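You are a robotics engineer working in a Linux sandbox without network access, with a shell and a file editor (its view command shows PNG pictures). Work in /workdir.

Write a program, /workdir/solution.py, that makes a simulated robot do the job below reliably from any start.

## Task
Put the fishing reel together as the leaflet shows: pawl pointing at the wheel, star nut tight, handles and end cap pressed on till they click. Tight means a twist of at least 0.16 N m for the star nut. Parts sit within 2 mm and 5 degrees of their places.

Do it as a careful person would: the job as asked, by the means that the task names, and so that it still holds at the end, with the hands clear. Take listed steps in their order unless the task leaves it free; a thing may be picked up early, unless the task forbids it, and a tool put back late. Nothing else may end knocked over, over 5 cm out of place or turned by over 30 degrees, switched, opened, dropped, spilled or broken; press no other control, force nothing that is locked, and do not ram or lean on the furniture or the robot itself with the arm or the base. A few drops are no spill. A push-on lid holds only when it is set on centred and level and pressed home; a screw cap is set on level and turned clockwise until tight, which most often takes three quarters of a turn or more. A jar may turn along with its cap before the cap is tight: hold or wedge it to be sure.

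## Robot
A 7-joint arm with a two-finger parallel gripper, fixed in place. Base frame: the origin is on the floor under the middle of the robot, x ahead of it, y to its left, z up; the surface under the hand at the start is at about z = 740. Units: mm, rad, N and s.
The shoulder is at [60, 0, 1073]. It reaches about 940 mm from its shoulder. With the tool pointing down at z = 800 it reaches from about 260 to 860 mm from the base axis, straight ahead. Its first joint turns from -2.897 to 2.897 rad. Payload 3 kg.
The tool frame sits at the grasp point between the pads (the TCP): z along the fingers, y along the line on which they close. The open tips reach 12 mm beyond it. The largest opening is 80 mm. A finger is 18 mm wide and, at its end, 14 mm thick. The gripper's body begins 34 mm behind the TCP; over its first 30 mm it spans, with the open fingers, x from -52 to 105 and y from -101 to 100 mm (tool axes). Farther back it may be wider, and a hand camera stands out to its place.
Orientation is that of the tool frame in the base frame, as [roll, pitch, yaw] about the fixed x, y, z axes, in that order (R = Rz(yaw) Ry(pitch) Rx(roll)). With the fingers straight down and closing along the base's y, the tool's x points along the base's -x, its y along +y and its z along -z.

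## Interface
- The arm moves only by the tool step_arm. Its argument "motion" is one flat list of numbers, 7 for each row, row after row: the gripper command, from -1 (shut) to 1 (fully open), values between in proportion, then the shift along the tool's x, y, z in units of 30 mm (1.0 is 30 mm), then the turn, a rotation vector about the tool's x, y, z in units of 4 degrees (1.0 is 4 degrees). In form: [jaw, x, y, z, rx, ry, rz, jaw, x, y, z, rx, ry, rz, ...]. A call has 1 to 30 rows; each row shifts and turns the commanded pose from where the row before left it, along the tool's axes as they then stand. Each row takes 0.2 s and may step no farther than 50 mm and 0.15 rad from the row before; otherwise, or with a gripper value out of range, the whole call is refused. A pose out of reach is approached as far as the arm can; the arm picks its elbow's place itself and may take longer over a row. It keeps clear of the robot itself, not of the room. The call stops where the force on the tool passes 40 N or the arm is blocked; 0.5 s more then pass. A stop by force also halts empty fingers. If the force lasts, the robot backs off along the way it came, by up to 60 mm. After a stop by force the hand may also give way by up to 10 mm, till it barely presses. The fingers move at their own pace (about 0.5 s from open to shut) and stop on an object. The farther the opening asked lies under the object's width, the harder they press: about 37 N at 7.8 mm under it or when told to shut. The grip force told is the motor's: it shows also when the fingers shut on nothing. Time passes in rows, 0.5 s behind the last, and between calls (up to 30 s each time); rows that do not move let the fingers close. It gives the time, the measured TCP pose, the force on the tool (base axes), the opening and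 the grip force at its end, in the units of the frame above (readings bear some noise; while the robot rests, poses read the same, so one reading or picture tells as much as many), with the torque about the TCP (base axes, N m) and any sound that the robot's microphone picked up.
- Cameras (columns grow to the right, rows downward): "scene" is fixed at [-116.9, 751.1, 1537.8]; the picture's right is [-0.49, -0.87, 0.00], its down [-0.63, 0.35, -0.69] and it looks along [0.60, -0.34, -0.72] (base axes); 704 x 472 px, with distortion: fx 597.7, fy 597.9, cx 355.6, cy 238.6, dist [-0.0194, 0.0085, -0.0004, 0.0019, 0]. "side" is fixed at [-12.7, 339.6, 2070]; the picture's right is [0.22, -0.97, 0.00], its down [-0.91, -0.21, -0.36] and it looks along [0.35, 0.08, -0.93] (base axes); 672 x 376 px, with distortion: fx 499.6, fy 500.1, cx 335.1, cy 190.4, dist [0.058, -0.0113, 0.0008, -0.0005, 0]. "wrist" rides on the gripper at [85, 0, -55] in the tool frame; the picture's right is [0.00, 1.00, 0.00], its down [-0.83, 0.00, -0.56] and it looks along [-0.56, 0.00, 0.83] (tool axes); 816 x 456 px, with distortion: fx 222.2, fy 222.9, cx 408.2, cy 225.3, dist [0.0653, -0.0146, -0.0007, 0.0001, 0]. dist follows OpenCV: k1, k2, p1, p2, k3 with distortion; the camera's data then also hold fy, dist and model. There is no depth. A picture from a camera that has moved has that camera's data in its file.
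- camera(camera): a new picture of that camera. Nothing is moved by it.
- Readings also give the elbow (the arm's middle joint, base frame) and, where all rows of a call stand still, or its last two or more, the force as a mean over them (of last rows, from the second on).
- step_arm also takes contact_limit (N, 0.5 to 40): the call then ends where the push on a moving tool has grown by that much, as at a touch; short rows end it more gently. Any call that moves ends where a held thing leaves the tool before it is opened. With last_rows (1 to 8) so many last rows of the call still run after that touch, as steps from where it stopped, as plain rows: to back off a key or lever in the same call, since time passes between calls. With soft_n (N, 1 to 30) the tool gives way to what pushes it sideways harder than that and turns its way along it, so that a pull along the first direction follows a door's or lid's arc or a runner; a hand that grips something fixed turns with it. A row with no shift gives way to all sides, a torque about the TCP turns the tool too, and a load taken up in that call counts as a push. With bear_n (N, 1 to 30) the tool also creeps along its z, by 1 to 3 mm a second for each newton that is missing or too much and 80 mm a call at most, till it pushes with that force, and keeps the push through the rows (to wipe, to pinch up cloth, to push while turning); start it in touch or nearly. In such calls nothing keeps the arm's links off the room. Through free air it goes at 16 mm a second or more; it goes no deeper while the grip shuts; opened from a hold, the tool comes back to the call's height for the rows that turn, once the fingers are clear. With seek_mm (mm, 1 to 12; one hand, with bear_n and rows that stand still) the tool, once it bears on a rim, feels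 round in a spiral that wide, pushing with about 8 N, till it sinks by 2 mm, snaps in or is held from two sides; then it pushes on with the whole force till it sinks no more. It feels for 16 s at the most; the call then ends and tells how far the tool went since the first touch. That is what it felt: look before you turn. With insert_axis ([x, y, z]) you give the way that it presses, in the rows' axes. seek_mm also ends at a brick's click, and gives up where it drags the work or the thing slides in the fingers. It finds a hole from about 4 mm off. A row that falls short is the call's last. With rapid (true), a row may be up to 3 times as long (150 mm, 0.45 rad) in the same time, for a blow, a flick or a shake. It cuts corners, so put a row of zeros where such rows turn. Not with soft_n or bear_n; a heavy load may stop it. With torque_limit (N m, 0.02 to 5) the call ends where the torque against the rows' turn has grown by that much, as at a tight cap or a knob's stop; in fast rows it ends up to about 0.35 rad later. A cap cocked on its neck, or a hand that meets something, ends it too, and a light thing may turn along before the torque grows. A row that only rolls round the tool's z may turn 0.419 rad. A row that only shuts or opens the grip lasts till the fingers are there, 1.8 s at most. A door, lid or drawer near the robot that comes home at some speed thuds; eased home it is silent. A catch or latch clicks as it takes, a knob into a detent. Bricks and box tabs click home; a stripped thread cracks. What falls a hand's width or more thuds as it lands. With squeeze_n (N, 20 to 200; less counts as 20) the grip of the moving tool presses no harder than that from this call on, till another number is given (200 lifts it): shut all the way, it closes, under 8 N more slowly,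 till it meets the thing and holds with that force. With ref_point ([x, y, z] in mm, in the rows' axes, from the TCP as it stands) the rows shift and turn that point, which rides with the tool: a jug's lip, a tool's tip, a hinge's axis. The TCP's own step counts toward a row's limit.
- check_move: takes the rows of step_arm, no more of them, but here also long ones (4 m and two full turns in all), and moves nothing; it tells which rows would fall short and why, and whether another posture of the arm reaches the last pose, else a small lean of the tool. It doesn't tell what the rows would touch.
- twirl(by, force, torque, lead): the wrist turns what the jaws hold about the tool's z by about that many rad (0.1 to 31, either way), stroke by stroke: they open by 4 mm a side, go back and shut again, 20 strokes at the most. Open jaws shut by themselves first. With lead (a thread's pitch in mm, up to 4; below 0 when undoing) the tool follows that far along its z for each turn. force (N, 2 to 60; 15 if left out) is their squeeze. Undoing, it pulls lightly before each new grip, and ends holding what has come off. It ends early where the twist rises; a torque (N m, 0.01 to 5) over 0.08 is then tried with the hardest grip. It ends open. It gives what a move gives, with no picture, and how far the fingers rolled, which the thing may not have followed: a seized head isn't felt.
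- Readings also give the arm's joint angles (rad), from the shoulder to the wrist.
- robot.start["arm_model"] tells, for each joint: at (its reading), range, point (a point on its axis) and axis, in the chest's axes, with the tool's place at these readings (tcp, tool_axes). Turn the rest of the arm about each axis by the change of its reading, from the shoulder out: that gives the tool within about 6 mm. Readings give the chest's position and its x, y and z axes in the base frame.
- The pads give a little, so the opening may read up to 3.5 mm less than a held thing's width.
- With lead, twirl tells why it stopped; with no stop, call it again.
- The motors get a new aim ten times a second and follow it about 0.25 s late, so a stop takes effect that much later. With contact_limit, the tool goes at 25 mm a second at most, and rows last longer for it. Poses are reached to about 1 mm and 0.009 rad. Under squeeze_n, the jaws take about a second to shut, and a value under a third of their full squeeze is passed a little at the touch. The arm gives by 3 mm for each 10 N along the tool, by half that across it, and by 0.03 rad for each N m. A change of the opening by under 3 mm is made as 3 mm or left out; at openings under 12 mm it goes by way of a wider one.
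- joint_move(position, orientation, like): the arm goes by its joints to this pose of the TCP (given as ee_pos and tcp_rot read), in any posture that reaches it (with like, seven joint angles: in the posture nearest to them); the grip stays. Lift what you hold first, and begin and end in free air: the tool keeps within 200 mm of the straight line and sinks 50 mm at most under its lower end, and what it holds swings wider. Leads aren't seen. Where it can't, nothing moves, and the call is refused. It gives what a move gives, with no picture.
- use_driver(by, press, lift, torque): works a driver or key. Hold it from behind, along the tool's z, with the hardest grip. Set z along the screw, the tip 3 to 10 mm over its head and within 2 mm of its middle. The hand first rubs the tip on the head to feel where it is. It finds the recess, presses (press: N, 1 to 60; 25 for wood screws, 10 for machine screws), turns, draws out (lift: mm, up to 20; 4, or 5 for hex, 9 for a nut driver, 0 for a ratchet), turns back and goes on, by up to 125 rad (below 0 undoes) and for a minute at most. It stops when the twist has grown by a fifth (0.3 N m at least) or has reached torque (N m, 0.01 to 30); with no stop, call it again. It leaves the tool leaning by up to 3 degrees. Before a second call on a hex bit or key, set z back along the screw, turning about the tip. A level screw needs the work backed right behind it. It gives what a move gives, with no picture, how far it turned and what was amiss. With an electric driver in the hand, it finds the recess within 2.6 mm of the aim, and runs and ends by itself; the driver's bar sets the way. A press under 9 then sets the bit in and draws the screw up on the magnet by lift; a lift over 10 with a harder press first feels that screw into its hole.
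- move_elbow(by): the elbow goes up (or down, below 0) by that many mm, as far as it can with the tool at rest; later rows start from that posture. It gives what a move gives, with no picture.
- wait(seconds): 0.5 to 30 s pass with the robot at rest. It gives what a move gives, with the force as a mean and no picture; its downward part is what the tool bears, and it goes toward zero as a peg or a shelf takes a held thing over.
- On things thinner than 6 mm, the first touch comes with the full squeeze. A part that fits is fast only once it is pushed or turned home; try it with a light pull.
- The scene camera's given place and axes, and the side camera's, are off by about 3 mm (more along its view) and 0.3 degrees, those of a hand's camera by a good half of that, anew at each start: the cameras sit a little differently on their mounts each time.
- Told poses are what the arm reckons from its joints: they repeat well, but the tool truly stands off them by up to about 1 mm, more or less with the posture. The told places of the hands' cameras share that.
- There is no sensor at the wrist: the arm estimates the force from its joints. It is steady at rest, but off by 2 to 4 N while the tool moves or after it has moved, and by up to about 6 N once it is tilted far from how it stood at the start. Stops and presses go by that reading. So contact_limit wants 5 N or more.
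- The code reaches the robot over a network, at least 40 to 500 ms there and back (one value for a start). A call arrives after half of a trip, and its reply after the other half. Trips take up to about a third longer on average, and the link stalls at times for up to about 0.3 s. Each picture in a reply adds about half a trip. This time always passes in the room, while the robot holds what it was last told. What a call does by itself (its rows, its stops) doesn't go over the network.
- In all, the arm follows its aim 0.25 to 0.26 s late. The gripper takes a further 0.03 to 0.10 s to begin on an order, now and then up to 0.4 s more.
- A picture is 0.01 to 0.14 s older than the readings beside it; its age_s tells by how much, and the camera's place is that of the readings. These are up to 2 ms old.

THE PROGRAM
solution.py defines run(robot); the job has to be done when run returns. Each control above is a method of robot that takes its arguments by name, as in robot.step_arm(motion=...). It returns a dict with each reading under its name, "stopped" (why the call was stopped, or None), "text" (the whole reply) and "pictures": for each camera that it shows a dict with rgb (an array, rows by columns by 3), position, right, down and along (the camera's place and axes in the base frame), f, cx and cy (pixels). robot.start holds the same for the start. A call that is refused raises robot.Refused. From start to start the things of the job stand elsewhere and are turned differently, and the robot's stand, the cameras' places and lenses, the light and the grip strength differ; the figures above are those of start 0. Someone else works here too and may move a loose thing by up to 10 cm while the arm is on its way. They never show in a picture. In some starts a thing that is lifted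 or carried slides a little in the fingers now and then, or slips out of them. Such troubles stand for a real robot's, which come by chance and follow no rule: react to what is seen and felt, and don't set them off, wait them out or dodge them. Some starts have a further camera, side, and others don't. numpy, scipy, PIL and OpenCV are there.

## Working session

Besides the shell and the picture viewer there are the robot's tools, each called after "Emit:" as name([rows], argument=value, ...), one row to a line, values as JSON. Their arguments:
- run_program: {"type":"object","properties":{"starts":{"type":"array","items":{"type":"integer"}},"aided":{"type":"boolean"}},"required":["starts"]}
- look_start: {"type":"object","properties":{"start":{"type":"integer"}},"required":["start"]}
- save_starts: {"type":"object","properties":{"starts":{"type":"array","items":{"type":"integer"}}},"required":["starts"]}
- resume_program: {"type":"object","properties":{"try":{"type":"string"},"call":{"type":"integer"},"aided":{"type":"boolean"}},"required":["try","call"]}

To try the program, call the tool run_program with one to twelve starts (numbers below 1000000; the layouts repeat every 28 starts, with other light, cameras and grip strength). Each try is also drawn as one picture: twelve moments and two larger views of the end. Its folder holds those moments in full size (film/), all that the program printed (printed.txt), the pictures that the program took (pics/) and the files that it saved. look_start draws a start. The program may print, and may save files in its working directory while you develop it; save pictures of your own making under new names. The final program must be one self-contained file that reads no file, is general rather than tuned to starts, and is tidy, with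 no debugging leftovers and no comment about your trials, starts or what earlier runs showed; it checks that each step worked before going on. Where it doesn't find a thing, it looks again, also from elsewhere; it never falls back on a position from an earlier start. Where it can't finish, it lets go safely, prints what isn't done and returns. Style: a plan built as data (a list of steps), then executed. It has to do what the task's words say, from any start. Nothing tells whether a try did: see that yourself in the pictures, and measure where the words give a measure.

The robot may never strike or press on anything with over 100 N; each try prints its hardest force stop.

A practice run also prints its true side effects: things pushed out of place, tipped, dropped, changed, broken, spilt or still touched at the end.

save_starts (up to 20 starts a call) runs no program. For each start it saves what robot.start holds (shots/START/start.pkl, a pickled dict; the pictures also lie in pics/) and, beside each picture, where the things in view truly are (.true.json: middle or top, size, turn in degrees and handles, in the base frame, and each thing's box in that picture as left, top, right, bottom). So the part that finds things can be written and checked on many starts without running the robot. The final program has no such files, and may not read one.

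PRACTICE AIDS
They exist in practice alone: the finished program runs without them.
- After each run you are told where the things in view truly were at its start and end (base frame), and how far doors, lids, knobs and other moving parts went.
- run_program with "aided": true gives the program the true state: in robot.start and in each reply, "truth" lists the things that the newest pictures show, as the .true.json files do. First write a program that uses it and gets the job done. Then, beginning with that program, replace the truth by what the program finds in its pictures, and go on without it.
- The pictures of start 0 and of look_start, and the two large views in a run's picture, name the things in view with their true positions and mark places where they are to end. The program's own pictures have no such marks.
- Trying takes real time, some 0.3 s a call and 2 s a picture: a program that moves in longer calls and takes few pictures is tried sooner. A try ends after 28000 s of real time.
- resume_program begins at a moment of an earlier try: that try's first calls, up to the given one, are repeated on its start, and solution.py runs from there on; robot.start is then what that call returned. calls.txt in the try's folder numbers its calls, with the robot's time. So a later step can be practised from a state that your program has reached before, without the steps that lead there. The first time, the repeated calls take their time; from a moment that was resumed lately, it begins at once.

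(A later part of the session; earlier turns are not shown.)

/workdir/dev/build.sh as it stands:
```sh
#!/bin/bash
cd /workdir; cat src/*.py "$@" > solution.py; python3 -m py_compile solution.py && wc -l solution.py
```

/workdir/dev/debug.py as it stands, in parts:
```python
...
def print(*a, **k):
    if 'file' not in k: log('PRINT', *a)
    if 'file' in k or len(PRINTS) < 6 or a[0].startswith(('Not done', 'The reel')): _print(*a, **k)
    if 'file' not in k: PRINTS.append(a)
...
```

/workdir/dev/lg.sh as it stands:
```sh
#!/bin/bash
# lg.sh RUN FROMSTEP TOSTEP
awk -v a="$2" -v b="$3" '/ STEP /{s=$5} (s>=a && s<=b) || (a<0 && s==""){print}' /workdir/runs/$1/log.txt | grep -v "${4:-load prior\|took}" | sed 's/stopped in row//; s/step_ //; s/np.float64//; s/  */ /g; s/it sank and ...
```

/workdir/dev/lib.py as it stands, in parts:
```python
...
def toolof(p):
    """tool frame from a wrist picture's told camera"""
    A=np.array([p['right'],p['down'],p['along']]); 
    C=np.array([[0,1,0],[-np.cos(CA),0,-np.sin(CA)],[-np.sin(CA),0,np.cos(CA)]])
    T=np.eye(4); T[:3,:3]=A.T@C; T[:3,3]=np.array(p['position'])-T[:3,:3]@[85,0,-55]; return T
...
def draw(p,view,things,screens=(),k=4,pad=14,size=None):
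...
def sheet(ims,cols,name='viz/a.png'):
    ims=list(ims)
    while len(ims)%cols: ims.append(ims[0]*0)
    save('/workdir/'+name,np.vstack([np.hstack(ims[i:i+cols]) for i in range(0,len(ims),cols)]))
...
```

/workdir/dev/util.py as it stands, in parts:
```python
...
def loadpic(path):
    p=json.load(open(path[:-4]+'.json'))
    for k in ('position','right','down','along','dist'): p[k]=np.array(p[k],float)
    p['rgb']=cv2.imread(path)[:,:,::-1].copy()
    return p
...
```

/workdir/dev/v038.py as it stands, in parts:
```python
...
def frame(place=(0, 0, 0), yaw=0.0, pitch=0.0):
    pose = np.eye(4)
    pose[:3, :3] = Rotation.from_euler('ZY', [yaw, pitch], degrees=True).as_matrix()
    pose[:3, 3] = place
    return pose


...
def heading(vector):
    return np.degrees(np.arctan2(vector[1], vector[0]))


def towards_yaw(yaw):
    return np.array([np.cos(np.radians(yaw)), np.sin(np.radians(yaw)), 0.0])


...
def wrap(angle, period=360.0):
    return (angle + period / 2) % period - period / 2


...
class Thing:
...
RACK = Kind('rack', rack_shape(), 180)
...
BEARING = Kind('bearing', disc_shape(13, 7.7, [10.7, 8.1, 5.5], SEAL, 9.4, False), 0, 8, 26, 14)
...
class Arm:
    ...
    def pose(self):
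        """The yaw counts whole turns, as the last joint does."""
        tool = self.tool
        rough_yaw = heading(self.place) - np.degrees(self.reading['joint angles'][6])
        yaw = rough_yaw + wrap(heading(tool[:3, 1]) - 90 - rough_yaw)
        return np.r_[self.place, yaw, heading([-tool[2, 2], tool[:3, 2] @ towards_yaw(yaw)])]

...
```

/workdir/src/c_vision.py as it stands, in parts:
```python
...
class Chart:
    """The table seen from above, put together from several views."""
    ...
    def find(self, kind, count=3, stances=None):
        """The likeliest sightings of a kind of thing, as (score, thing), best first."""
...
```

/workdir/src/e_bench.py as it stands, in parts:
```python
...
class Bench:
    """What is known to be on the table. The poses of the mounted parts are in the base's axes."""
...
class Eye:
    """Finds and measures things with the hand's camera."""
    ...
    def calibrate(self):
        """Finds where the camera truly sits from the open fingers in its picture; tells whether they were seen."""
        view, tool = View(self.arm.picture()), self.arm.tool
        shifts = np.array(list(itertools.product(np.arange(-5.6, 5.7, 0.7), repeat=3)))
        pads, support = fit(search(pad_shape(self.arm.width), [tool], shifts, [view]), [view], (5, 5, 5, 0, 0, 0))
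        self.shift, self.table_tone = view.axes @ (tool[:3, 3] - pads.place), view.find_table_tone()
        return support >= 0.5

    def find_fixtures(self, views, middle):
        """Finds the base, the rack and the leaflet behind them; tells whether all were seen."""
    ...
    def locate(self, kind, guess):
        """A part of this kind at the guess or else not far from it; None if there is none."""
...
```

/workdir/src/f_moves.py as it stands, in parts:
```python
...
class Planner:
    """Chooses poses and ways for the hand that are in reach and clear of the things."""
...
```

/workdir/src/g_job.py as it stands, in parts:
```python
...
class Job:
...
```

Emit:
run_program(starts=[107,108,109,110,111,112,113,114,115,116,117,118])

```text
start 107: the program ran to its end; ended at 716 s after 398 calls; force stops 0; side effects: none; picture: runs/038_start107/film.png
truly, at the start (base frame, mm): toothed click wheel middle [792.0, 26.0, 745.0], turned -129.0 degrees; ball bearing middle [740.0, 190.0, 759.0], turned -90.0 degrees; wooden spool middle [698.0, -315.0, 763.0], turned -63.0 degrees; ball bearing middle [740.0, 90.0, 759.0], turned -90.0 degrees; leather drag washer middle [740.0, 140.0, 757.0], turned -90.0 degrees; black drag collar middle [571.0, -102.0, 744.0], turned 75.0 degrees; red pawl middle [604.0, 94.0, 746.0], turned 111.0 degrees; star nut middle [643.0, 194.0, 746.0], turned 24.0 degrees; brass end cap middle [561.0, -262.0, 749.0], turned -123.0 degrees; cream handle middle [499.0, -288.0, 751.0], turned 7.0 degrees; cream handle middle [556.0, -443.0, 751.0], turned 12.0 degrees
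truly, at the end (base frame, mm): toothed click wheel middle [700.0, -80.0, 785.0], turned -120.0 degrees; ball bearing middle [700.0, -80.0, 839.0], turned -105.0 degrees; wooden spool middle [700.0, -80.0, 817.0], turned -90.0 degrees; ball bearing middle [700.0, -80.0, 794.0], turned -120.0 degrees; leather drag washer middle [701.0, -80.0, 845.0], turned -90.0 degrees; black drag collar middle [700.0, -79.0, 851.0], turned 60.0 degrees; red pawl middle [700.0, -115.0, 782.0], turned -89.0 degrees; star nut middle [700.0, -80.0, 863.0], turned 1.0 degrees; brass end cap middle [700.0, -80.0, 880.0], turned -115.0 degrees; cream handle middle [700.0, -134.0, 840.0], turned -145.0 degrees; cream handle middle [701.0, -26.0, 840.0], turned 144.0 degrees
The reel is put together.

start 108: the program ran to its end; ended at 807 s after 367 calls; force stops 0; side effects: none; picture: runs/038_start108/film.png
truly, at the start (base frame, mm): toothed click wheel middle [530.0, -358.0, 745.0], turned -96.0 degrees; ball bearing middle [658.0, -318.0, 759.0], turned -135.0 degrees; wooden spool middle [299.0, -682.0, 763.0], turned -9.0 degrees; ball bearing middle [587.0, -389.0, 759.0], turned -135.0 degrees; leather drag washer middle [631.0, -366.0, 757.0], turned -138.0 degrees; black drag collar middle [284.0, -325.0, 744.0], turned -141.0 degrees; red pawl middle [400.0, -317.0, 746.0], turned 118.0 degrees; star nut middle [520.0, -198.0, 746.0], turned -71.0 degrees; brass end cap middle [203.0, -364.0, 749.0], turned 126.0 degrees; cream handle middle [154.0, -448.0, 751.0], turned 96.0 degrees; cream handle middle [110.0, -581.0, 751.0], turned -11.0 degrees
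truly, at the end (base frame, mm): toothed click wheel middle [439.0, -481.0, 785.0], turned -106.0 degrees; ball bearing middle [439.0, -481.0, 838.0], turned -161.0 degrees; wooden spool middle [438.0, -481.0, 818.0], turned 45.0 degrees; ball bearing middle [439.0, -481.0, 794.0], turned -147.0 degrees; leather drag washer middle [439.0, -481.0, 844.0], turned -147.0 degrees; black drag collar middle [438.0, -481.0, 851.0], turned -146.0 degrees; red pawl middle [414.0, -505.0, 782.0], turned -134.0 degrees; star nut middle [439.0, -481.0, 863.0], turned -100.0 degrees; brass end cap middle [203.0, -364.0, 749.0], turned 126.0 degrees; cream handle middle [293.0, -321.0, 751.0], turned -119.0 degrees; cream handle middle [110.0, -581.0, 751.0], turned -11.0 degrees
handle on the right pin: no pose for setting the handle on the right pin is in reach
handle on the right pin: no pose for setting the handle on the right pin is in reach
handle on the right pin: no pose for setting the handle on the right pin is in reach
handle on the right pin: no pose for setting the handle on the right pin is in reach
handle on the right pin: no pose for setting the handle on the right pin is in reach
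handle on the right pin: no pose for setting the handle on the right pin is in reach
Stopped: Setback('gave up after 6 attempts')
Not done: handle on the right pin, handle on the left pin, end cap on the spindle

start 109: the program ran to its end; ended at 893 s after 479 calls; force stops 0; side effects: none; picture: runs/038_start109/film.png
truly, at the start (base frame, mm): toothed click wheel middle [611.0, 124.0, 745.0], turned -95.0 degrees; ball bearing middle [690.0, 240.0, 759.0], turned -90.0 degrees; wooden spool middle [698.0, -227.0, 763.0], turned -175.0 degrees; ball bearing middle [690.0, 140.0, 759.0], turned -90.0 degrees; leather drag washer middle [690.0, 190.0, 757.0], turned -90.0 degrees; black drag collar middle [650.0, 341.0, 744.0], turned 88.0 degrees; red pawl middle [490.0, -15.0, 746.0], turned -68.0 degrees; star nut middle [369.0, 224.0, 746.0], turned -47.0 degrees; brass end cap middle [476.0, -138.0, 749.0], turned 139.0 degrees; cream handle middle [403.0, -134.0, 751.0], turned -40.0 degrees; cream handle middle [427.0, -275.0, 751.0], turned -170.0 degrees
truly, at the end (base frame, mm): toothed click wheel middle [650.0, -30.0, 785.0], turned -106.0 degrees; ball bearing middle [650.0, -30.0, 838.0], turned 138.0 degrees; wooden spool middle [650.0, -31.0, 817.0], turned -91.0 degrees; ball bearing middle [650.0, -30.0, 794.0], turned -117.0 degrees; leather drag washer middle [650.0, -30.0, 844.0], turned -104.0 degrees; black drag collar middle [650.0, -30.0, 851.0], turned 75.0 degrees; red pawl middle [650.0, -64.0, 782.0], turned -91.0 degrees; star nut middle [650.0, -30.0, 862.0], turned -60.0 degrees; brass end cap middle [593.0, -127.0, 750.0], turned 79.0 degrees; cream handle middle [651.0, 23.0, 840.0],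 turned 122.0 degrees; cream handle middle [649.0, -85.0, 840.0], turned -119.0 degrees
bearing on the spindle: the bearing slipped out of the fingers
end cap on the spindle: the end cap slipped out of the fingers
end cap on the spindle: the fingers did not close on the end cap
end cap on the spindle: no pose for freeing the end cap is in reach
end cap on the spindle: no pose for freeing the end cap is in reach
end cap on the spindle: no pose for freeing the end cap is in reach
end cap on the spindle: no pose for freeing the end cap is in reach
Stopped: Setback('gave up after 6 attempts')
Not done: end cap on the spindle

start 110: the program ran to its end; ended at 694 s after 392 calls; force stops 0; side effects: none; picture: runs/038_start110/film.png
truly, at the start (base frame, mm): toothed click wheel middle [465.0, 531.0, 745.0], turned -79.0 degrees; ball bearing middle [424.0, 693.0, 759.0], turned -45.0 degrees; wooden spool middle [816.0, 270.0, 763.0], turned -15.0 degrees; ball bearing middle [495.0, 622.0, 759.0], turned -45.0 degrees; leather drag washer middle [462.0, 669.0, 756.0], turned -46.0 degrees; black drag collar middle [396.0, 477.0, 744.0], turned -149.0 degrees; red pawl middle [245.0, 519.0, 746.0], turned -137.0 degrees; star nut middle [339.0, 563.0, 746.0], turned -14.0 degrees; brass end cap middle [608.0, 267.0, 749.0], turned -26.0 degrees; cream handle middle [667.0, 340.0, 751.0], turned 132.0 degrees; cream handle middle [597.0, 128.0, 751.0], turned 138.0 degrees
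truly, at the end (base frame, mm): toothed click wheel middle [587.0, 474.0, 785.0], turned -158.0 degrees; ball bearing middle [587.0, 474.0, 839.0], turned -96.0 degrees; wooden spool middle [587.0, 473.0, 818.0], turned -44.0 degrees; ball bearing middle [587.0, 473.0, 794.0], turned -71.0 degrees; leather drag washer middle [587.0, 474.0, 845.0], turned -125.0 degrees; black drag collar middle [587.0, 474.0, 851.0], turned -155.0 degrees; red pawl middle [611.0, 449.0, 782.0], turned -44.0 degrees; star nut middle [587.0, 474.0, 863.0], turned -19.0 degrees; brass end cap middle [587.0, 474.0, 880.0], turned -20.0 degrees; cream handle middle [548.0, 511.0, 840.0], turned 162.0 degrees; cream handle middle [626.0, 436.0, 840.0], turned -82.0 degrees
The reel is put together.

start 111: the program ran to its end; ended at 213 s after 129 calls; force stops 0; side effects: none; picture: runs/038_start111/film.png
truly, at the start (base frame, mm): toothed click wheel middle [645.0, 200.0, 745.0], turned 18.0 degrees; ball bearing middle [740.0, 240.0, 759.0], turned -90.0 degrees; wooden spool middle [747.0, -220.0, 763.0], turned 58.0 degrees; ball bearing middle [740.0, 140.0, 759.0], turned -90.0 degrees; leather drag washer middle [740.0, 190.0, 757.0], turned -90.0 degrees; black drag collar middle [437.0, 178.0, 744.0], turned 38.0 degrees; red pawl middle [506.0, 68.0, 746.0], turned 111.0 degrees; star nut middle [646.0, 119.0, 746.0], turned 0.0 degrees; brass end cap middle [574.0, -88.0, 749.0], turned -52.0 degrees; cream handle middle [561.0, -232.0, 751.0], turned 12.0 degrees; cream handle middle [493.0, -254.0, 751.0], turned -177.0 degrees
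truly, at the end (base frame, mm): toothed click wheel middle [700.0, -30.0, 785.0], turned -13.0 degrees; ball bearing middle [740.0, 240.0, 759.0], turned -90.0 degrees; wooden spool middle [747.0, -220.0, 763.0], turned 58.0 degrees; ball bearing middle [740.0, 140.0, 759.0], turned -90.0 degrees; leather drag washer middle [740.0, 190.0, 757.0], turned -90.0 degrees; black drag collar middle [437.0, 178.0, 744.0], turned 38.0 degrees; red pawl middle [700.0, -64.0, 782.0], turned -89.0 degrees; star nut middle [646.0, 119.0, 746.0], turned 0.0 degrees; brass end cap middle [574.0, -88.0, 749.0], turned -52.0 degrees; cream handle middle [561.0, -232.0, 751.0], turned 12.0 degrees; cream handle middle [493.0, -254.0, 751.0], turned -177.0 degrees
bearing on the spindle: the fingers landed on something beside the bearing
bearing on the spindle: the fingers landed on something beside the bearing
bearing on the spindle: the fingers landed on something beside the bearing
bearing on the spindle: the fingers landed on something beside the bearing
bearing on the spindle: the fingers landed on something beside the bearing
bearing on the spindle: the fingers landed on something beside the bearing
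Stopped: Setback('gave up after 6 attempts')
Not done: bearing on the spindle, spool on the spindle, bearing on the spindle, washer on the spindle, collar on the spindle, star nut on the spindle, handle on the right pin, handle on the left pin, end cap on the spindle

start 112: the program ran to its end; ended at 847 s after 376 calls; force stops 0; side effects: none; picture: runs/038_start112/film.png
truly, at the start (base frame, mm): toothed click wheel middle [344.0, 559.0, 745.0], turned 113.0 degrees; ball bearing middle [354.0, 764.0, 759.0], turned -45.0 degrees; wooden spool middle [682.0, 403.0, 763.0], turned -46.0 degrees; ball bearing middle [424.0, 693.0, 759.0], turned -45.0 degrees; leather drag washer middle [393.0, 733.0, 757.0], turned -39.0 degrees; black drag collar middle [328.0, 401.0, 744.0], turned -135.0 degrees; red pawl middle [312.0, 633.0, 746.0], turned -130.0 degrees; star nut middle [196.0, 414.0, 746.0], turned 111.0 degrees; brass end cap middle [496.0, 296.0, 749.0], turned -105.0 degrees; cream handle middle [615.0, 274.0, 751.0], turned 30.0 degrees; cream handle middle [453.0, 210.0, 751.0], turned 105.0 degrees
truly, at the end (base frame, mm): toothed click wheel middle [516.0, 544.0, 785.0], turned 58.0 degrees; ball bearing middle [517.0, 545.0, 794.0], turned -71.0 degrees; wooden spool middle [517.0, 544.0, 818.0], turned -43.0 degrees; ball bearing middle [516.0, 545.0, 839.0], turned -71.0 degrees; leather drag washer middle [516.0, 545.0, 845.0], turned -51.0 degrees; black drag collar middle [516.0, 545.0, 851.0], turned -132.0 degrees; red pawl middle [540.0, 520.0, 782.0], turned -43.0 degrees; star nut middle [516.0, 544.0, 863.0], turned 110.0 degrees; brass end cap middle [516.0, 544.0, 880.0], turned -95.0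 degrees; cream handle middle [477.0, 581.0, 840.0], turned 173.0 degrees; cream handle middle [556.0, 507.0, 840.0], turned -81.0 degrees
The reel is put together.

start 113: the program ran to its end; ended at 708 s after 366 calls; force stops 0; side effects: none; picture: runs/038_start113/film.png
truly, at the start (base frame, mm): toothed click wheel middle [569.0, 392.0, 745.0], turned -112.0 degrees; ball bearing middle [690.0, 490.0, 759.0], turned -90.0 degrees; wooden spool middle [725.0, -114.0, 763.0], turned 103.0 degrees; ball bearing middle [690.0, 390.0, 759.0], turned -90.0 degrees; leather drag washer middle [706.0, 441.0, 757.0], turned -90.0 degrees; black drag collar middle [482.0, 523.0, 744.0], turned 165.0 degrees; red pawl middle [498.0, 398.0, 746.0], turned -152.0 degrees; star nut middle [575.0, 467.0, 746.0], turned -7.0 degrees; brass end cap middle [555.0, 48.0, 749.0], turned 21.0 degrees; cream handle middle [474.0, 4.0, 751.0], turned 88.0 degrees; cream handle middle [422.0, 36.0, 751.0], turned -161.0 degrees
truly, at the end (base frame, mm): toothed click wheel middle [650.0, 220.0, 785.0], turned -119.0 degrees; ball bearing middle [650.0, 220.0, 839.0], turned -129.0 degrees; wooden spool middle [650.0, 220.0, 818.0], turned 90.0 degrees; ball bearing middle [650.0, 220.0, 794.0], turned -101.0 degrees; leather drag washer middle [650.0, 221.0, 845.0], turned -99.0 degrees; black drag collar middle [650.0, 220.0, 851.0], turned 141.0 degrees; red pawl middle [650.0, 186.0, 782.0], turned -90.0 degrees; star nut middle [650.0, 220.0, 863.0], turned -39.0 degrees; brass end cap middle [650.0, 220.0, 880.0], turned 20.0 degrees; cream handle middle [650.0, 274.0, 840.0], turned 120.0 degrees; cream handle middle [650.0, 166.0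, 840.0], turned -122.0 degrees
The reel is put together.

start 114: the program ran to its end; ended at 662 s after 369 calls; force stops 0; side effects: none; picture: runs/038_start114/film.png
truly, at the start (base frame, mm): toothed click wheel middle [421.0, 534.0, 745.0], turned 89.0 degrees; ball bearing middle [424.0, 693.0, 759.0], turned -45.0 degrees; wooden spool middle [774.0, 266.0, 763.0], turned 158.0 degrees; ball bearing middle [495.0, 622.0, 759.0], turned -45.0 degrees; leather drag washer middle [459.0, 665.0, 756.0], turned -54.0 degrees; black drag collar middle [346.0, 466.0, 744.0], turned -167.0 degrees; red pawl middle [517.0, 362.0, 746.0], turned 91.0 degrees; star nut middle [296.0, 533.0, 746.0], turned -22.0 degrees; brass end cap middle [415.0, 398.0, 749.0], turned -11.0 degrees; cream handle middle [460.0, 260.0, 751.0], turned 120.0 degrees; cream handle middle [559.0, 146.0, 751.0], turned 87.0 degrees
truly, at the end (base frame, mm): toothed click wheel middle [587.0, 474.0, 785.0], turned 69.0 degrees; ball bearing middle [587.0, 474.0, 839.0], turned -66.0 degrees; wooden spool middle [587.0, 474.0, 818.0], turned 134.0 degrees; ball bearing middle [587.0, 473.0, 794.0], turned -74.0 degrees; leather drag washer middle [586.0, 474.0, 845.0], turned -147.0 degrees; black drag collar middle [587.0, 474.0, 851.0], turned 175.0 degrees; red pawl middle [612.0, 450.0, 782.0], turned -48.0 degrees; star nut middle [587.0, 474.0, 862.0], turned -22.0 degrees; brass end cap middle [587.0, 474.0, 880.0], turned -14.0 degrees; cream handle middle [625.0, 435.0, 840.0], turned -81.0 degrees; cream handle middle [550.0, 513.0, 839.0], turned 170.0 degrees
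The reel is put together.

start 115: the program ran to its end; ended at 733 s after 386 calls; force stops 0; side effects: none; picture: runs/038_start115/film.png
truly, at the start (base frame, mm): toothed click wheel middle [566.0, 31.0, 745.0], turned 7.0 degrees; ball bearing middle [740.0, 240.0, 759.0], turned -90.0 degrees; wooden spool middle [756.0, -323.0, 763.0], turned 166.0 degrees; ball bearing middle [740.0, 140.0, 759.0], turned -90.0 degrees; leather drag washer middle [746.0, 195.0, 757.0], turned -101.0 degrees; black drag collar middle [562.0, 130.0, 744.0], turned -153.0 degrees; red pawl middle [500.0, 43.0, 746.0], turned 41.0 degrees; star nut middle [361.0, 62.0, 746.0], turned 89.0 degrees; brass end cap middle [434.0, -184.0, 749.0], turned 21.0 degrees; cream handle middle [521.0, -292.0, 751.0], turned -142.0 degrees; cream handle middle [611.0, -357.0, 751.0], turned 102.0 degrees
truly, at the end (base frame, mm): toothed click wheel middle [700.0, -30.0, 785.0], turned -8.0 degrees; ball bearing middle [700.0, -29.0, 839.0], turned -122.0 degrees; wooden spool middle [700.0, -30.0, 817.0], turned -90.0 degrees; ball bearing middle [700.0, -30.0, 794.0], turned -106.0 degrees; leather drag washer middle [700.0, -29.0, 845.0], turned 168.0 degrees; black drag collar middle [700.0, -29.0, 851.0], turned -152.0 degrees; red pawl middle [700.0, -65.0, 782.0], turned -91.0 degrees; star nut middle [700.0, -30.0, 863.0], turned 60.0 degrees; brass end cap middle [700.0, -30.0, 880.0], turned 48.0 degrees; cream handle middle [700.0, 24.0, 840.0], turned 132.0 degrees; cream handle middle [700.0, -84.0, 840.0], turned -125.0 degrees
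The reel is put together.

start 116: the program ran to its end; ended at 734 s after 428 calls; force stops 0; side effects: none; picture: runs/038_start116/film.png
truly, at the start (base frame, mm): toothed click wheel middle [340.0, 649.0, 745.0], turned -111.0 degrees; ball bearing middle [354.0, 764.0, 759.0], turned -45.0 degrees; wooden spool middle [697.0, 450.0, 763.0], turned -59.0 degrees; ball bearing middle [424.0, 693.0, 759.0], turned -45.0 degrees; leather drag washer middle [397.0, 734.0, 757.0], turned -41.0 degrees; black drag collar middle [342.0, 471.0, 744.0], turned 96.0 degrees; red pawl middle [278.0, 437.0, 746.0], turned 71.0 degrees; star nut middle [253.0, 808.0, 746.0], turned 146.0 degrees; brass end cap middle [566.0, 338.0, 749.0], turned 167.0 degrees; cream handle middle [482.0, 247.0, 751.0], turned 77.0 degrees; cream handle middle [614.0, 366.0, 751.0], turned 128.0 degrees
truly, at the end (base frame, mm): toothed click wheel middle [516.0, 545.0, 785.0], turned -131.0 degrees; ball bearing middle [516.0, 545.0, 839.0], turned -83.0 degrees; wooden spool middle [516.0, 544.0, 818.0], turned -46.0 degrees; ball bearing middle [516.0, 544.0, 794.0], turned -71.0 degrees; leather drag washer middle [516.0, 545.0, 845.0], turned -53.0 degrees; black drag collar middle [516.0, 545.0, 851.0], turned 102.0 degrees; red pawl middle [541.0, 519.0, 782.0], turned -42.0 degrees; star nut middle [516.0, 544.0, 863.0], turned 106.0 degrees; brass end cap middle [516.0, 544.0, 880.0], turned 177.0 degrees; cream handle middle [479.0, 583.0, 840.0], turned 148.0 degrees; cream handle middle [554.0, 506.0, 840.0], turned -83.0 degrees
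star nut on the spindle: the star nut slipped out of the fingers
The reel is put together.

start 117: the program ran to its end; ended at 664 s after 375 calls; force stops 0; side effects: none; picture: runs/038_start117/film.png
truly, at the start (base frame, mm): toothed click wheel middle [712.0, 249.0, 745.0], turned -58.0 degrees; ball bearing middle [790.0, 390.0, 759.0], turned -90.0 degrees; wooden spool middle [783.0, -123.0, 763.0], turned -175.0 degrees; ball bearing middle [790.0, 290.0, 759.0], turned -90.0 degrees; leather drag washer middle [790.0, 340.0, 757.0], turned -90.0 degrees; black drag collar middle [610.0, 175.0, 744.0], turned 147.0 degrees; red pawl middle [577.0, 258.0, 746.0], turned -164.0 degrees; star nut middle [617.0, 316.0, 746.0], turned -18.0 degrees; brass end cap middle [583.0, -6.0, 749.0], turned 164.0 degrees; cream handle middle [627.0, -19.0, 751.0], turned -106.0 degrees; cream handle middle [479.0, -52.0, 751.0], turned -136.0 degrees
truly, at the end (base frame, mm): toothed click wheel middle [750.0, 120.0, 785.0], turned -122.0 degrees; ball bearing middle [750.0, 120.0, 794.0], turned -111.0 degrees; wooden spool middle [750.0, 120.0, 818.0], turned -92.0 degrees; ball bearing middle [750.0, 120.0, 839.0], turned -111.0 degrees; leather drag washer middle [750.0, 121.0, 845.0], turned -98.0 degrees; black drag collar middle [750.0, 120.0, 851.0], turned 141.0 degrees; red pawl middle [749.0, 86.0, 782.0], turned -88.0 degrees; star nut middle [750.0, 120.0, 862.0], turned -50.0 degrees; brass end cap middle [750.0, 120.0, 880.0], turned 174.0 degrees; cream handle middle [752.0, 174.0, 840.0], turned 144.0 degrees; cream handle middle [748.0, 66.0, 840.0], turned -124.0 degrees
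The reel is put together.

start 118: the program ran to its end; ended at 802 s after 366 calls; force stops 0; side effects: none; picture: runs/038_start118/film.png
truly, at the start (base frame, mm): toothed click wheel middle [420.0, 573.0, 745.0], turned 75.0 degrees; ball bearing middle [424.0, 693.0, 759.0], turned -45.0 degrees; wooden spool middle [725.0, 328.0, 763.0], turned 126.0 degrees; ball bearing middle [495.0, 622.0, 759.0], turned -45.0 degrees; leather drag washer middle [473.0, 663.0, 757.0], turned -43.0 degrees; black drag collar middle [341.0, 625.0, 744.0], turned 9.0 degrees; red pawl middle [432.0, 289.0, 746.0], turned -110.0 degrees; star nut middle [291.0, 416.0, 746.0], turned 5.0 degrees; brass end cap middle [507.0, 359.0, 749.0], turned 166.0 degrees; cream handle middle [553.0, 188.0, 751.0], turned -106.0 degrees; cream handle middle [615.0, 211.0, 751.0], turned 96.0 degrees
truly, at the end (base frame, mm): toothed click wheel middle [587.0, 473.0, 785.0], turned 55.0 degrees; ball bearing middle [587.0, 474.0, 839.0], turned -72.0 degrees; wooden spool middle [587.0, 474.0, 818.0], turned 134.0 degrees; ball bearing middle [587.0, 474.0, 794.0], turned -64.0 degrees; leather drag washer middle [587.0, 474.0, 845.0], turned -152.0 degrees; black drag collar middle [587.0, 474.0, 851.0], turned -17.0 degrees; red pawl middle [611.0, 449.0, 782.0], turned -45.0 degrees; star nut middle [587.0, 474.0, 863.0], turned -19.0 degrees; brass end cap middle [587.0, 474.0, 880.0], turned 161.0 degrees; cream handle middle [550.0, 513.0, 840.0], turned 169.0 degrees; cream handle middle [624.0, 435.0, 840.0], turned -80.0 degrees
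The reel is put together.
```

```bash
cd /workdir; dev/build.sh dev/debug.py; tail -42 runs/038_start111/calls.txt | cut -c1-220 | head -30
```

```text
1837 solution.py
88 156.6 s step_arm
89 156.9 s camera
90 157.7 s check_move
91 159.6 s step_arm
92 160.8 s step_arm
93 162.8 s step_arm
94 163.4 s check_move
95 165.6 s step_arm
96 165.9 s camera
97 166.7 s check_move
98 168.7 s step_arm
99 170.0 s step_arm
100 172.0 s step_arm
101 172.6 s check_move
102 174.7 s step_arm
103 175.0 s camera
104 175.9 s check_move
105 177.9 s step_arm
106 179.1 s step_arm
107 181.1 s step_arm
108 181.6 s check_move
109 183.8 s step_arm
110 184.1 s camera
111 184.9 s check_move
112 186.9 s step_arm
113 188.0 s step_arm
114 190.1 s step_arm
115 190.6 s check_move
116 192.8 s step_arm
117 193.1 s camera
```

Emit:
run_program(starts=[108,109,111], aided=true)

```text
start 108: the program ran to its end; ended at 826 s after 385 calls; force stops 0; side effects: none; picture: runs/039_start108/film.png
truly, at the start (base frame, mm): toothed click wheel middle [530.0, -358.0, 745.0], turned -96.0 degrees; ball bearing middle [658.0, -318.0, 759.0], turned -135.0 degrees; wooden spool middle [299.0, -682.0, 763.0], turned -9.0 degrees; ball bearing middle [587.0, -389.0, 759.0], turned -135.0 degrees; leather drag washer middle [631.0, -366.0, 757.0], turned -138.0 degrees; black drag collar middle [284.0, -325.0, 744.0], turned -141.0 degrees; red pawl middle [400.0, -317.0, 746.0], turned 118.0 degrees; star nut middle [520.0, -198.0, 746.0], turned -71.0 degrees; brass end cap middle [203.0, -364.0, 749.0], turned 126.0 degrees; cream handle middle [154.0, -448.0, 751.0], turned 96.0 degrees; cream handle middle [110.0, -581.0, 751.0], turned -11.0 degrees
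truly, at the end (base frame, mm): toothed click wheel middle [439.0, -481.0, 785.0], turned -106.0 degrees; ball bearing middle [439.0, -481.0, 839.0], turned -144.0 degrees; wooden spool middle [438.0, -481.0, 818.0], turned 45.0 degrees; ball bearing middle [439.0, -481.0, 794.0], turned -148.0 degrees; leather drag washer middle [439.0, -480.0, 845.0], turned -145.0 degrees; black drag collar middle [439.0, -480.0, 851.0], turned -148.0 degrees; red pawl middle [414.0, -505.0, 782.0], turned -134.0 degrees; star nut middle [439.0, -481.0, 862.0], turned -116.0 degrees; brass end cap middle [439.0, -481.0, 880.0], turned 133.0 degrees; cream handle middle [400.0, -519.0, 840.0], turned -168.0 degrees; cream handle middle [477.0, -442.0, 840.0], turned 102.0 degrees
The reel is put together.
clock 825.3 real 924 cpu 50

start 109: the program ran to its end; ended at 689 s after 368 calls; force stops 0; side effects: none; picture: runs/039_start109/film.png
truly, at the start (base frame, mm): toothed click wheel middle [611.0, 124.0, 745.0], turned -95.0 degrees; ball bearing middle [690.0, 240.0, 759.0], turned -90.0 degrees; wooden spool middle [698.0, -227.0, 763.0], turned -175.0 degrees; ball bearing middle [690.0, 140.0, 759.0], turned -90.0 degrees; leather drag washer middle [690.0, 190.0, 757.0], turned -90.0 degrees; black drag collar middle [650.0, 341.0, 744.0], turned 88.0 degrees; red pawl middle [490.0, -15.0, 746.0], turned -68.0 degrees; star nut middle [369.0, 224.0, 746.0], turned -47.0 degrees; brass end cap middle [476.0, -138.0, 749.0], turned 139.0 degrees; cream handle middle [403.0, -134.0, 751.0], turned -40.0 degrees; cream handle middle [427.0, -275.0, 751.0], turned -170.0 degrees
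truly, at the end (base frame, mm): toothed click wheel middle [650.0, -30.0, 785.0], turned -108.0 degrees; ball bearing middle [650.0, -30.0, 839.0], turned -122.0 degrees; wooden spool middle [650.0, -30.0, 817.0], turned -88.0 degrees; ball bearing middle [650.0, -30.0, 794.0], turned -124.0 degrees; leather drag washer middle [650.0, -30.0, 845.0], turned -107.0 degrees; black drag collar middle [650.0, -30.0, 851.0], turned 72.0 degrees; red pawl middle [650.0, -65.0, 782.0], turned -91.0 degrees; star nut middle [650.0, -30.0, 862.0], turned -60.0 degrees; brass end cap middle [650.0, -30.0, 880.0], turned 143.0 degrees; cream handle middle [648.0, 24.0, 840.0], turned 122.0 degrees; cream handle middle [652.0, -84.0, 840.0], turned -118.0 degrees
The reel is put together.
clock 689.2 real 789 cpu 52

start 111: the program ran to its end; ended at 737 s after 373 calls; force stops 0; side effects: none; picture: runs/039_start111/film.png
truly, at the start (base frame, mm): toothed click wheel middle [645.0, 200.0, 745.0], turned 18.0 degrees; ball bearing middle [740.0, 240.0, 759.0], turned -90.0 degrees; wooden spool middle [747.0, -220.0, 763.0], turned 58.0 degrees; ball bearing middle [740.0, 140.0, 759.0], turned -90.0 degrees; leather drag washer middle [740.0, 190.0, 757.0], turned -90.0 degrees; black drag collar middle [437.0, 178.0, 744.0], turned 38.0 degrees; red pawl middle [506.0, 68.0, 746.0], turned 111.0 degrees; star nut middle [646.0, 119.0, 746.0], turned 0.0 degrees; brass end cap middle [574.0, -88.0, 749.0], turned -52.0 degrees; cream handle middle [561.0, -232.0, 751.0], turned 12.0 degrees; cream handle middle [493.0, -254.0, 751.0], turned -177.0 degrees
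truly, at the end (base frame, mm): toothed click wheel middle [700.0, -30.0, 785.0], turned -13.0 degrees; ball bearing middle [700.0, -30.0, 794.0], turned -119.0 degrees; wooden spool middle [700.0, -30.0, 817.0], turned 91.0 degrees; ball bearing middle [700.0, -30.0, 839.0], turned -119.0 degrees; leather drag washer middle [700.0, -30.0, 845.0], turned -104.0 degrees; black drag collar middle [700.0, -30.0, 851.0], turned 24.0 degrees; red pawl middle [700.0, -64.0, 782.0], turned -90.0 degrees; star nut middle [700.0, -30.0, 863.0], turned 51.0 degrees; brass end cap middle [700.0, -30.0, 880.0], turned -58.0 degrees; cream handle middle [702.0, -84.0, 840.0], turned -143.0 degrees; cream handle middle [699.0, 24.0, 840.0], turned 121.0 degrees
The reel is put together.
clock 736.7 real 804 cpu 47
```

```bash
cd /workdir; ls runs/038_start111 runs/038_start111/film; ls runs/038_start111/pics | tail -22 | tr '\n' ' '; cat dev/resume.py; W=150 dev/lg.sh 039_start111 2 2 | head -14; sed -n 76,90p runs/038_start111/calls.txt | tr '\n' ';'; python3 - <<'EOF'
import json,glob
for f in sorted(glob.glob('/workdir/runs/038_start111/pics/*wrist.json'))[-8:]:
    j=json.load(open(f)); print(f[-14:],{k:j[k] for k in ('position','along','right')})
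EOF
```

```text
runs/038_start111:
calls.txt
film
film.png
pics
printed.txt
solution.py

runs/038_start111/film:
00_0s.png
01_14s.png
02_33s.png
03_47s.png
04_59s.png
05_86s.png
06_97s.png
07_128s.png
08_145s.png
09_163s.png
10_193s.png
11_213s.png
081_wrist.json 081_wrist.png 092_wrist.json 092_wrist.png 099_wrist.json 099_wrist.png 102_wrist.json 102_wrist.png 106_wrist.json 106_wrist.png 109_wrist.json 109_wrist.png 117_wrist.json 117_wrist.png 125_wrist.json 125_wrist.png 133_wrist.json 133_wrist.png 141_wrist.json 141_wrist.png 148_wrist.json 148_wrist.png # usage: resume.py RUN PIC|sN experiment.py  -> writes solution.py with the job's state embedded; prints the call to resume at
import sys,glob,pickle,base64,subprocess,zlib
run,at,exp=sys.argv[1:4]
R=pickle.load(open(glob.glob(f'/workdir/runs/{run}')[0]+'/rec.pkl','rb'))
r=[r for r in R if (r['tag']=='step' and r['step']==int(at[1:]) if at[0]=='s' else r['tag']=='look' and r['pic']==int(at))][0]
r=dict(r); r.pop('truth')
src=''.join(open(f).read() for f in sorted(glob.glob('/workdir/src/*.py')))+open('/workdir/dev/debug.py').read()
src+=f'''
import base64,zlib
STATE=pickle.loads(zlib.decompress(base64.b64decode({base64.b64encode(zlib.compress(pickle.dumps(r)))!r})))
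def restore(robot):
    r=STATE; KN={{k.name:k for k in PARTS}}; st=dict(r['reading']); st.update(robot.start); st.setdefault('arm_model',dict(point=[[60,0,0]])); st.setdefault('chest position',[0,0,1073]); robot.start=st
    j=Job(robot); b=j.bench; j.arm.opening=r['opening']; j.arm.load=r['load'] and Thing(KN[r['load'][0]].shape,r['load'][1])
    b.base,b.rack,b.leaflet=(Thing(k.shape,r[n]) for k,n in ((BASE,'base'),(RACK,'rack'),(LEAFLET,'leaflet')))
    b.table_outline=r['outline']; b.loose={{KN[n]:[Thing(KN[n].shape,p) for p in v] for n,v in r['loose'].items()}}; b.mounted={{PLAN[i]:p for i,p in r['mounted'].items()}}
    j.eye.shift,j.eye.table_tone=r['shift'],r['tone']; STEP[0]=r['step']; b.home=[PLAN[i] for i in r.get('home',range(r['step'] or 0))]; b.fallen={{KN[n] for n in r.get('fallen',[])}}; j.eye.base_fits=r.get('fits',3)
    for k,v in r.get('extra',{{}}).items(): setattr(*(lambda o,a:(getattr(j,o),a))(*k.split('.')),v)
    return j
def _run(robot): experiment(restore(robot))
def tr(name):
    SPY.camera(camera='wrist'); return [(t['centre'],t['yaw'],t['tilt']) for t in SPY.truth if t['name'].endswith(name)]
'''+open(exp).read()
open('/workdir/solution.py','w').write(src); print('call',r['call'])
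 64 p15 109s STEP 2 bearing on the spindle
 65 p15 109s plan grasp [739.6 240.3 768.7 30. 0. ] (True,)
 67 p16 115s measure bearing 0.88 [740.7 239.9 759. ] lean 0 ERR [ 0.7 -0.1 0. ] tilt 0
 68 p16 115s plan grasp [740.7 239.9 769. 30. 0. ] (True,)
 74 p16 125s plan mounting [700.1 -29.5 849. 0. 0.4] 
 76 p17 129s load [0.9, 0.88] [-0.2 0.5 14. ] [699.7 -28.9 905. ] lean 0 ERR [ 0.7 0.1 -0. ] tilt 0
 76 p17 129s base [700.5 -30.1 740. ] 0.0
 83 p17 138s [700.2 -29.9 892.1] F [ 0.7 -0.6 1.7] w 24.9 11: TOUCH 
 83 p17 138s seek from [ 0.1 0.7 -1.9]
 84 p17 145s [699.6 -30. 889.5] F [ 0.5 -1.7 1.2] w 24.9 3: SANK 
 85 p17 148s [700.7 -29.9 886.1] F [-1.3 -1.6 14.3] w 24.9 
 86 p18 148s load [0.88, 0.88] [-0.2 0. 14. ] [701. -29.9 876.1] lean 1 ERR [1. 0.1 0.1] tilt 1
 86 p18 148s release [ 0.7 0.2 -7.9]
 89 p19 152s base [700.4 -30.3 740. ] -0.0
76 139.2 s step_arm;77 140.2 s step_arm;78 143.4 s step_arm;79 145.0 s step_arm;80 145.2 s camera;81 146.5 s step_arm;82 147.7 s step_arm;83 148.0 s camera;84 149.7 s check_move;85 153.5 s step_arm;86 153.8 s camera;87 154.6 s check_move;88 156.6 s step_arm;89 156.9 s camera;90 157.7 s check_move;102_wrist.json {'position': [700.8, -171.3, 841.0], 'along': [0.0004, 0.8741, -0.4857], 'right': [-1.0, 0.0003, -0.0001]}
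106_wrist.json {'position': [697.3, 168.6, 865.0], 'along': [0.2828, 0.4869, -0.8264], 'right': [-0.8657, 0.5005, -0.0013]}
109_wrist.json {'position': [686.8, 189.7, 863.8], 'along': [0.3977, 0.3982, -0.8266], 'right': [-0.7064, 0.7078, 0.0012]}
117_wrist.json {'position': [687.2, 186.4, 863.0], 'along': [0.4001, 0.3986, -0.8253], 'right': [-0.7068, 0.7074, -0.001]}
125_wrist.json {'position': [688.0, 187.4, 863.7], 'along': [0.4, 0.3987, -0.8251], 'right': [-0.7068, 0.7074, -0.0008]}
133_wrist.json {'position': [688.0, 186.5, 863.2], 'along': [0.3984, 0.3993, -0.8257], 'right': [-0.707, 0.7073, 0.0009]}
141_wrist.json {'position': [688.4, 187.5, 864.5], 'along': [0.3953, 0.3932, -0.8301], 'right': [-0.7069, 0.7073, -0.0016]}
148_wrist.json {'position': [687.3, 186.8, 863.3], 'along': [0.399, 0.3995, -0.8253], 'right': [-0.7071, 0.7071, 0.0005]}
```

View /workdir/runs/038_start111/film.png

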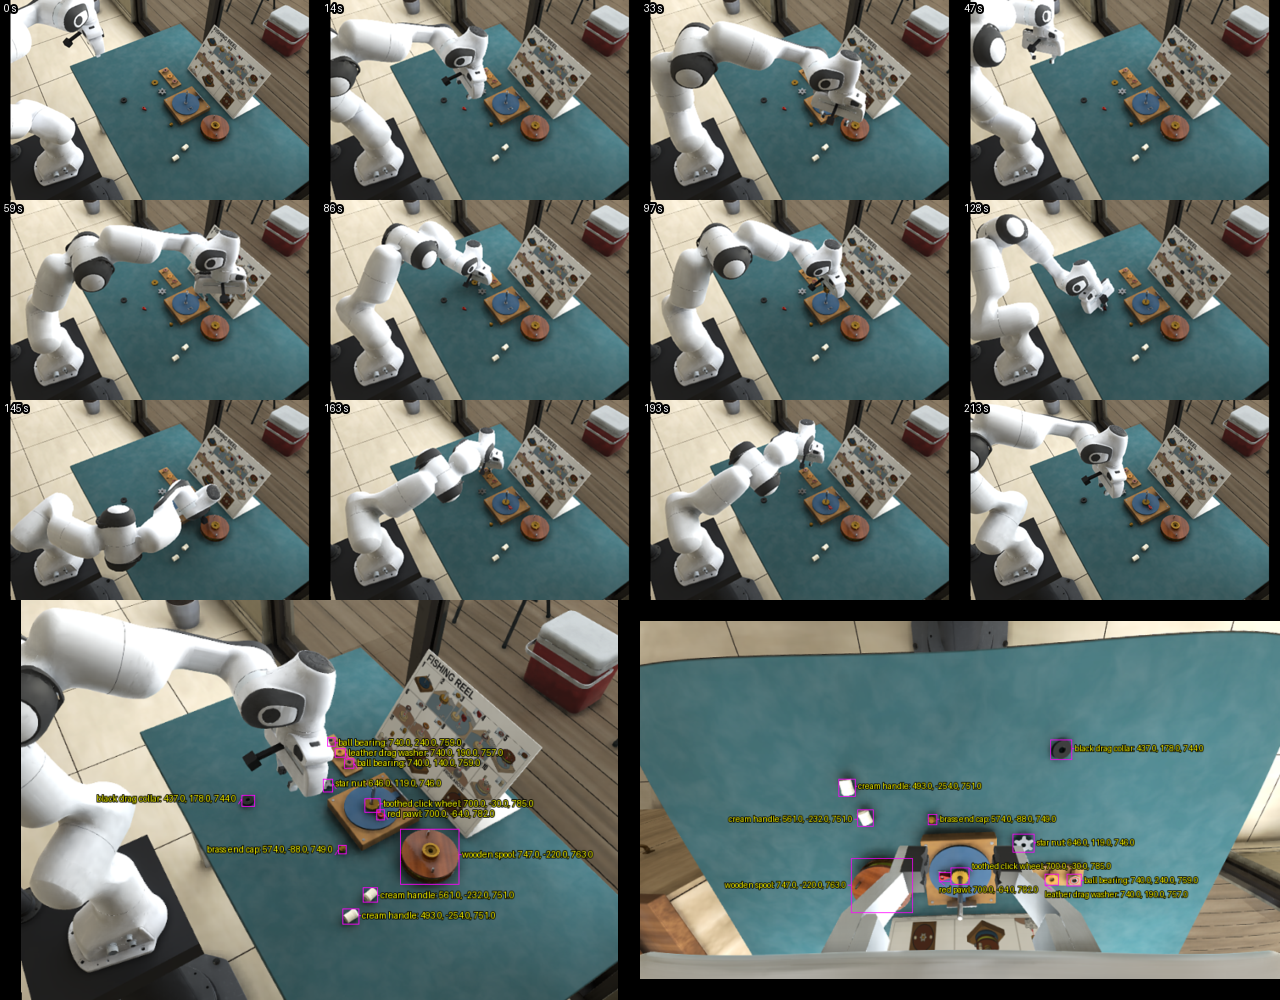

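```bash
cd /workdir/dev; export OMP_NUM_THREADS=1; cat > off.py <<'EOF'
from lib import *
class PicArm(Arm):
    """an arm that stands where a saved picture was taken"""
    def __init__(s): s.shoulder=np.array([60,0,1073.]); s.load=None; s.opening=80; s.snapped=False
    def at(s,f,width=80):
        s.pic=loadpic(f); T=toolof(s.pic); yaw=heading(T[:3,1])-90; j7=np.radians(wrap(heading(T[:3,3])-yaw+45)-45)
        s.reading={'ee_pos':T[:3,3],'tcp_rot':Rotation.from_matrix(T[:3,:3]).as_euler('xyz'),'gripper_width':width,'joint angles':[0]*6+[j7]}; s.opening=width
    def picture(s): return s.pic
    def can_follow(s,poses): return True
def offjob(run):
    F=sorted(glob.glob(f'/workdir/runs/{run}/pics/*_wrist.png'))
    j=Job.__new__(Job); j.arm=PicArm(); j.bench=Bench(); j.eye=Eye(j.arm,j.bench); j.planner=Planner(j.arm,j.bench); j.F=F
    def look(i,w=80):
        j.arm.at(F[i],w); v=j.eye.look(); v.p=j.arm.pic; return v
    j.lookat=look
    j.arm.at(F[1]); j.eye.calibrate()
    return j
def offsurvey(run):
    j=offjob(run); V=[j.lookat(i) for i in (3,4,5)]; mid=700*towards_yaw(heading(toolof(V[1].p)[:3,3])); j.eye.find_fixtures(V,mid); j.V=V; j.mid=mid
    return j
EOF
cat > t44.py <<'EOF'
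from off import *
j=offsurvey('038_start111'); b=j.bench
for i,f in enumerate(j.F): j.arm.at(f); print(i,f[-13:-10],j.arm.pose.round(),end=' | ')
print('\ncam',j.eye.shift,'base',b.base.place,b.base.yaw,'rack',b.rack.place,b.rack.yaw,'leaf',b.leaflet.place)
print([(round(s,2),t.place,round(t.yaw)) for s,t in Chart(j.V,j.mid,600).find(RACK,3)])
ims=[draw(v.p,v,[b.rack],size=400,pad=15) for v in j.V]
k=[i for i,f in enumerate(j.F) if '106_' in f][0]
for i in (k,k+1,k+2):
    v=j.lookat(i,37); t=j.eye.locate(BEARING,Thing(BEARING.shape,frame((740,242,740)))); print(b.rack.place,b.rack.yaw,t and t.place)
    ims.append(draw(v.p,v,[b.rack]+[t]*bool(t),size=400,pad=15))
sheet(ims,3)
EOF
python3 t44.py
```

```text
0 000 [ 356.  205. 1139.    0.    0.] | 1 002 [ 356.  205. 1139.    0.    0.] | 2 005 [ 407.  235. 1029.   30.  -15.] | 3 009 [ 421. -208. 1031.  -26.  -15.] | 4 013 [ 470.  -21. 1030.   -3.  -15.] | 5 016 [ 438.  172. 1030.   22.  -15.] | 6 020 [ 586.  206. 1030.  -41.  -15.] | 7 024 [ 600.  -25. 1029.   -3.  -25.] | 8 027 [ 565. -257. 1030.   36.  -15.] | 9 031 [ 285. -310. 1030.  -47.  -30.] | 10 035 [ 411.  -19. 1029.   -3.  -30.] | 11 038 [ 311.  285. 1029.   42.  -30.] | 12 043 [ 724.  162. 1030.  -62.  -15.] | 13 047 [ 704. -222. 1029.   57.  -15.] | 14 051 [644. 199. 807.  30.   0.] | 15 063 [702. -30. 916.   0.   0.] | 16 074 [699. -30. 845.   0.   1.] | 17 077 [699. -30. 880.   0.   1.] | 18 081 [503.  75. 815. -71.  26.] | 19 092 [701. -71. 826.  90.  26.] | 20 099 [701. -72. 795.  90.  27.] | 21 102 [701. -71. 830.  90.  27.] | 22 106 [740. 242. 810.  60.   0.] | 23 109 [747. 250. 809.  45.   0.] | 24 117 [748. 247. 808.  45.   0.] | 25 125 [748. 248. 809.  45.   0.] | 26 133 [748. 247. 808.  45.   0.] | 27 141 [748. 247. 809.  45.  -0.] | 28 148 [748. 247.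 809.  45.   0.] | 
cam [-0.12  1.47  2.32] base [701.15 -30.05 740.  ] 0.09297796019547673 rack [739.73 189.78 740.  ] 0.119059728971873 leaf [869.27 -12.88 740.  ]
[(np.float64(0.8), array([739.73, 189.78, 740.  ]), 0), (np.float64(0.6), array([739.77, 149.24, 740.  ]), 0), (np.float64(0.47), array([739.69, 232.89, 740.  ]), 0)]
[739.58 189.54 740.  ] -0.131223201401721 [739.98 240.14 755.  ]
[739.31 191.14 740.  ] 0.22911189843827692 [740.09 240.35 755.  ]
[739.28 191.11 740.  ] 0.17228524423580535 [740.01 240.28 755.  ]
```

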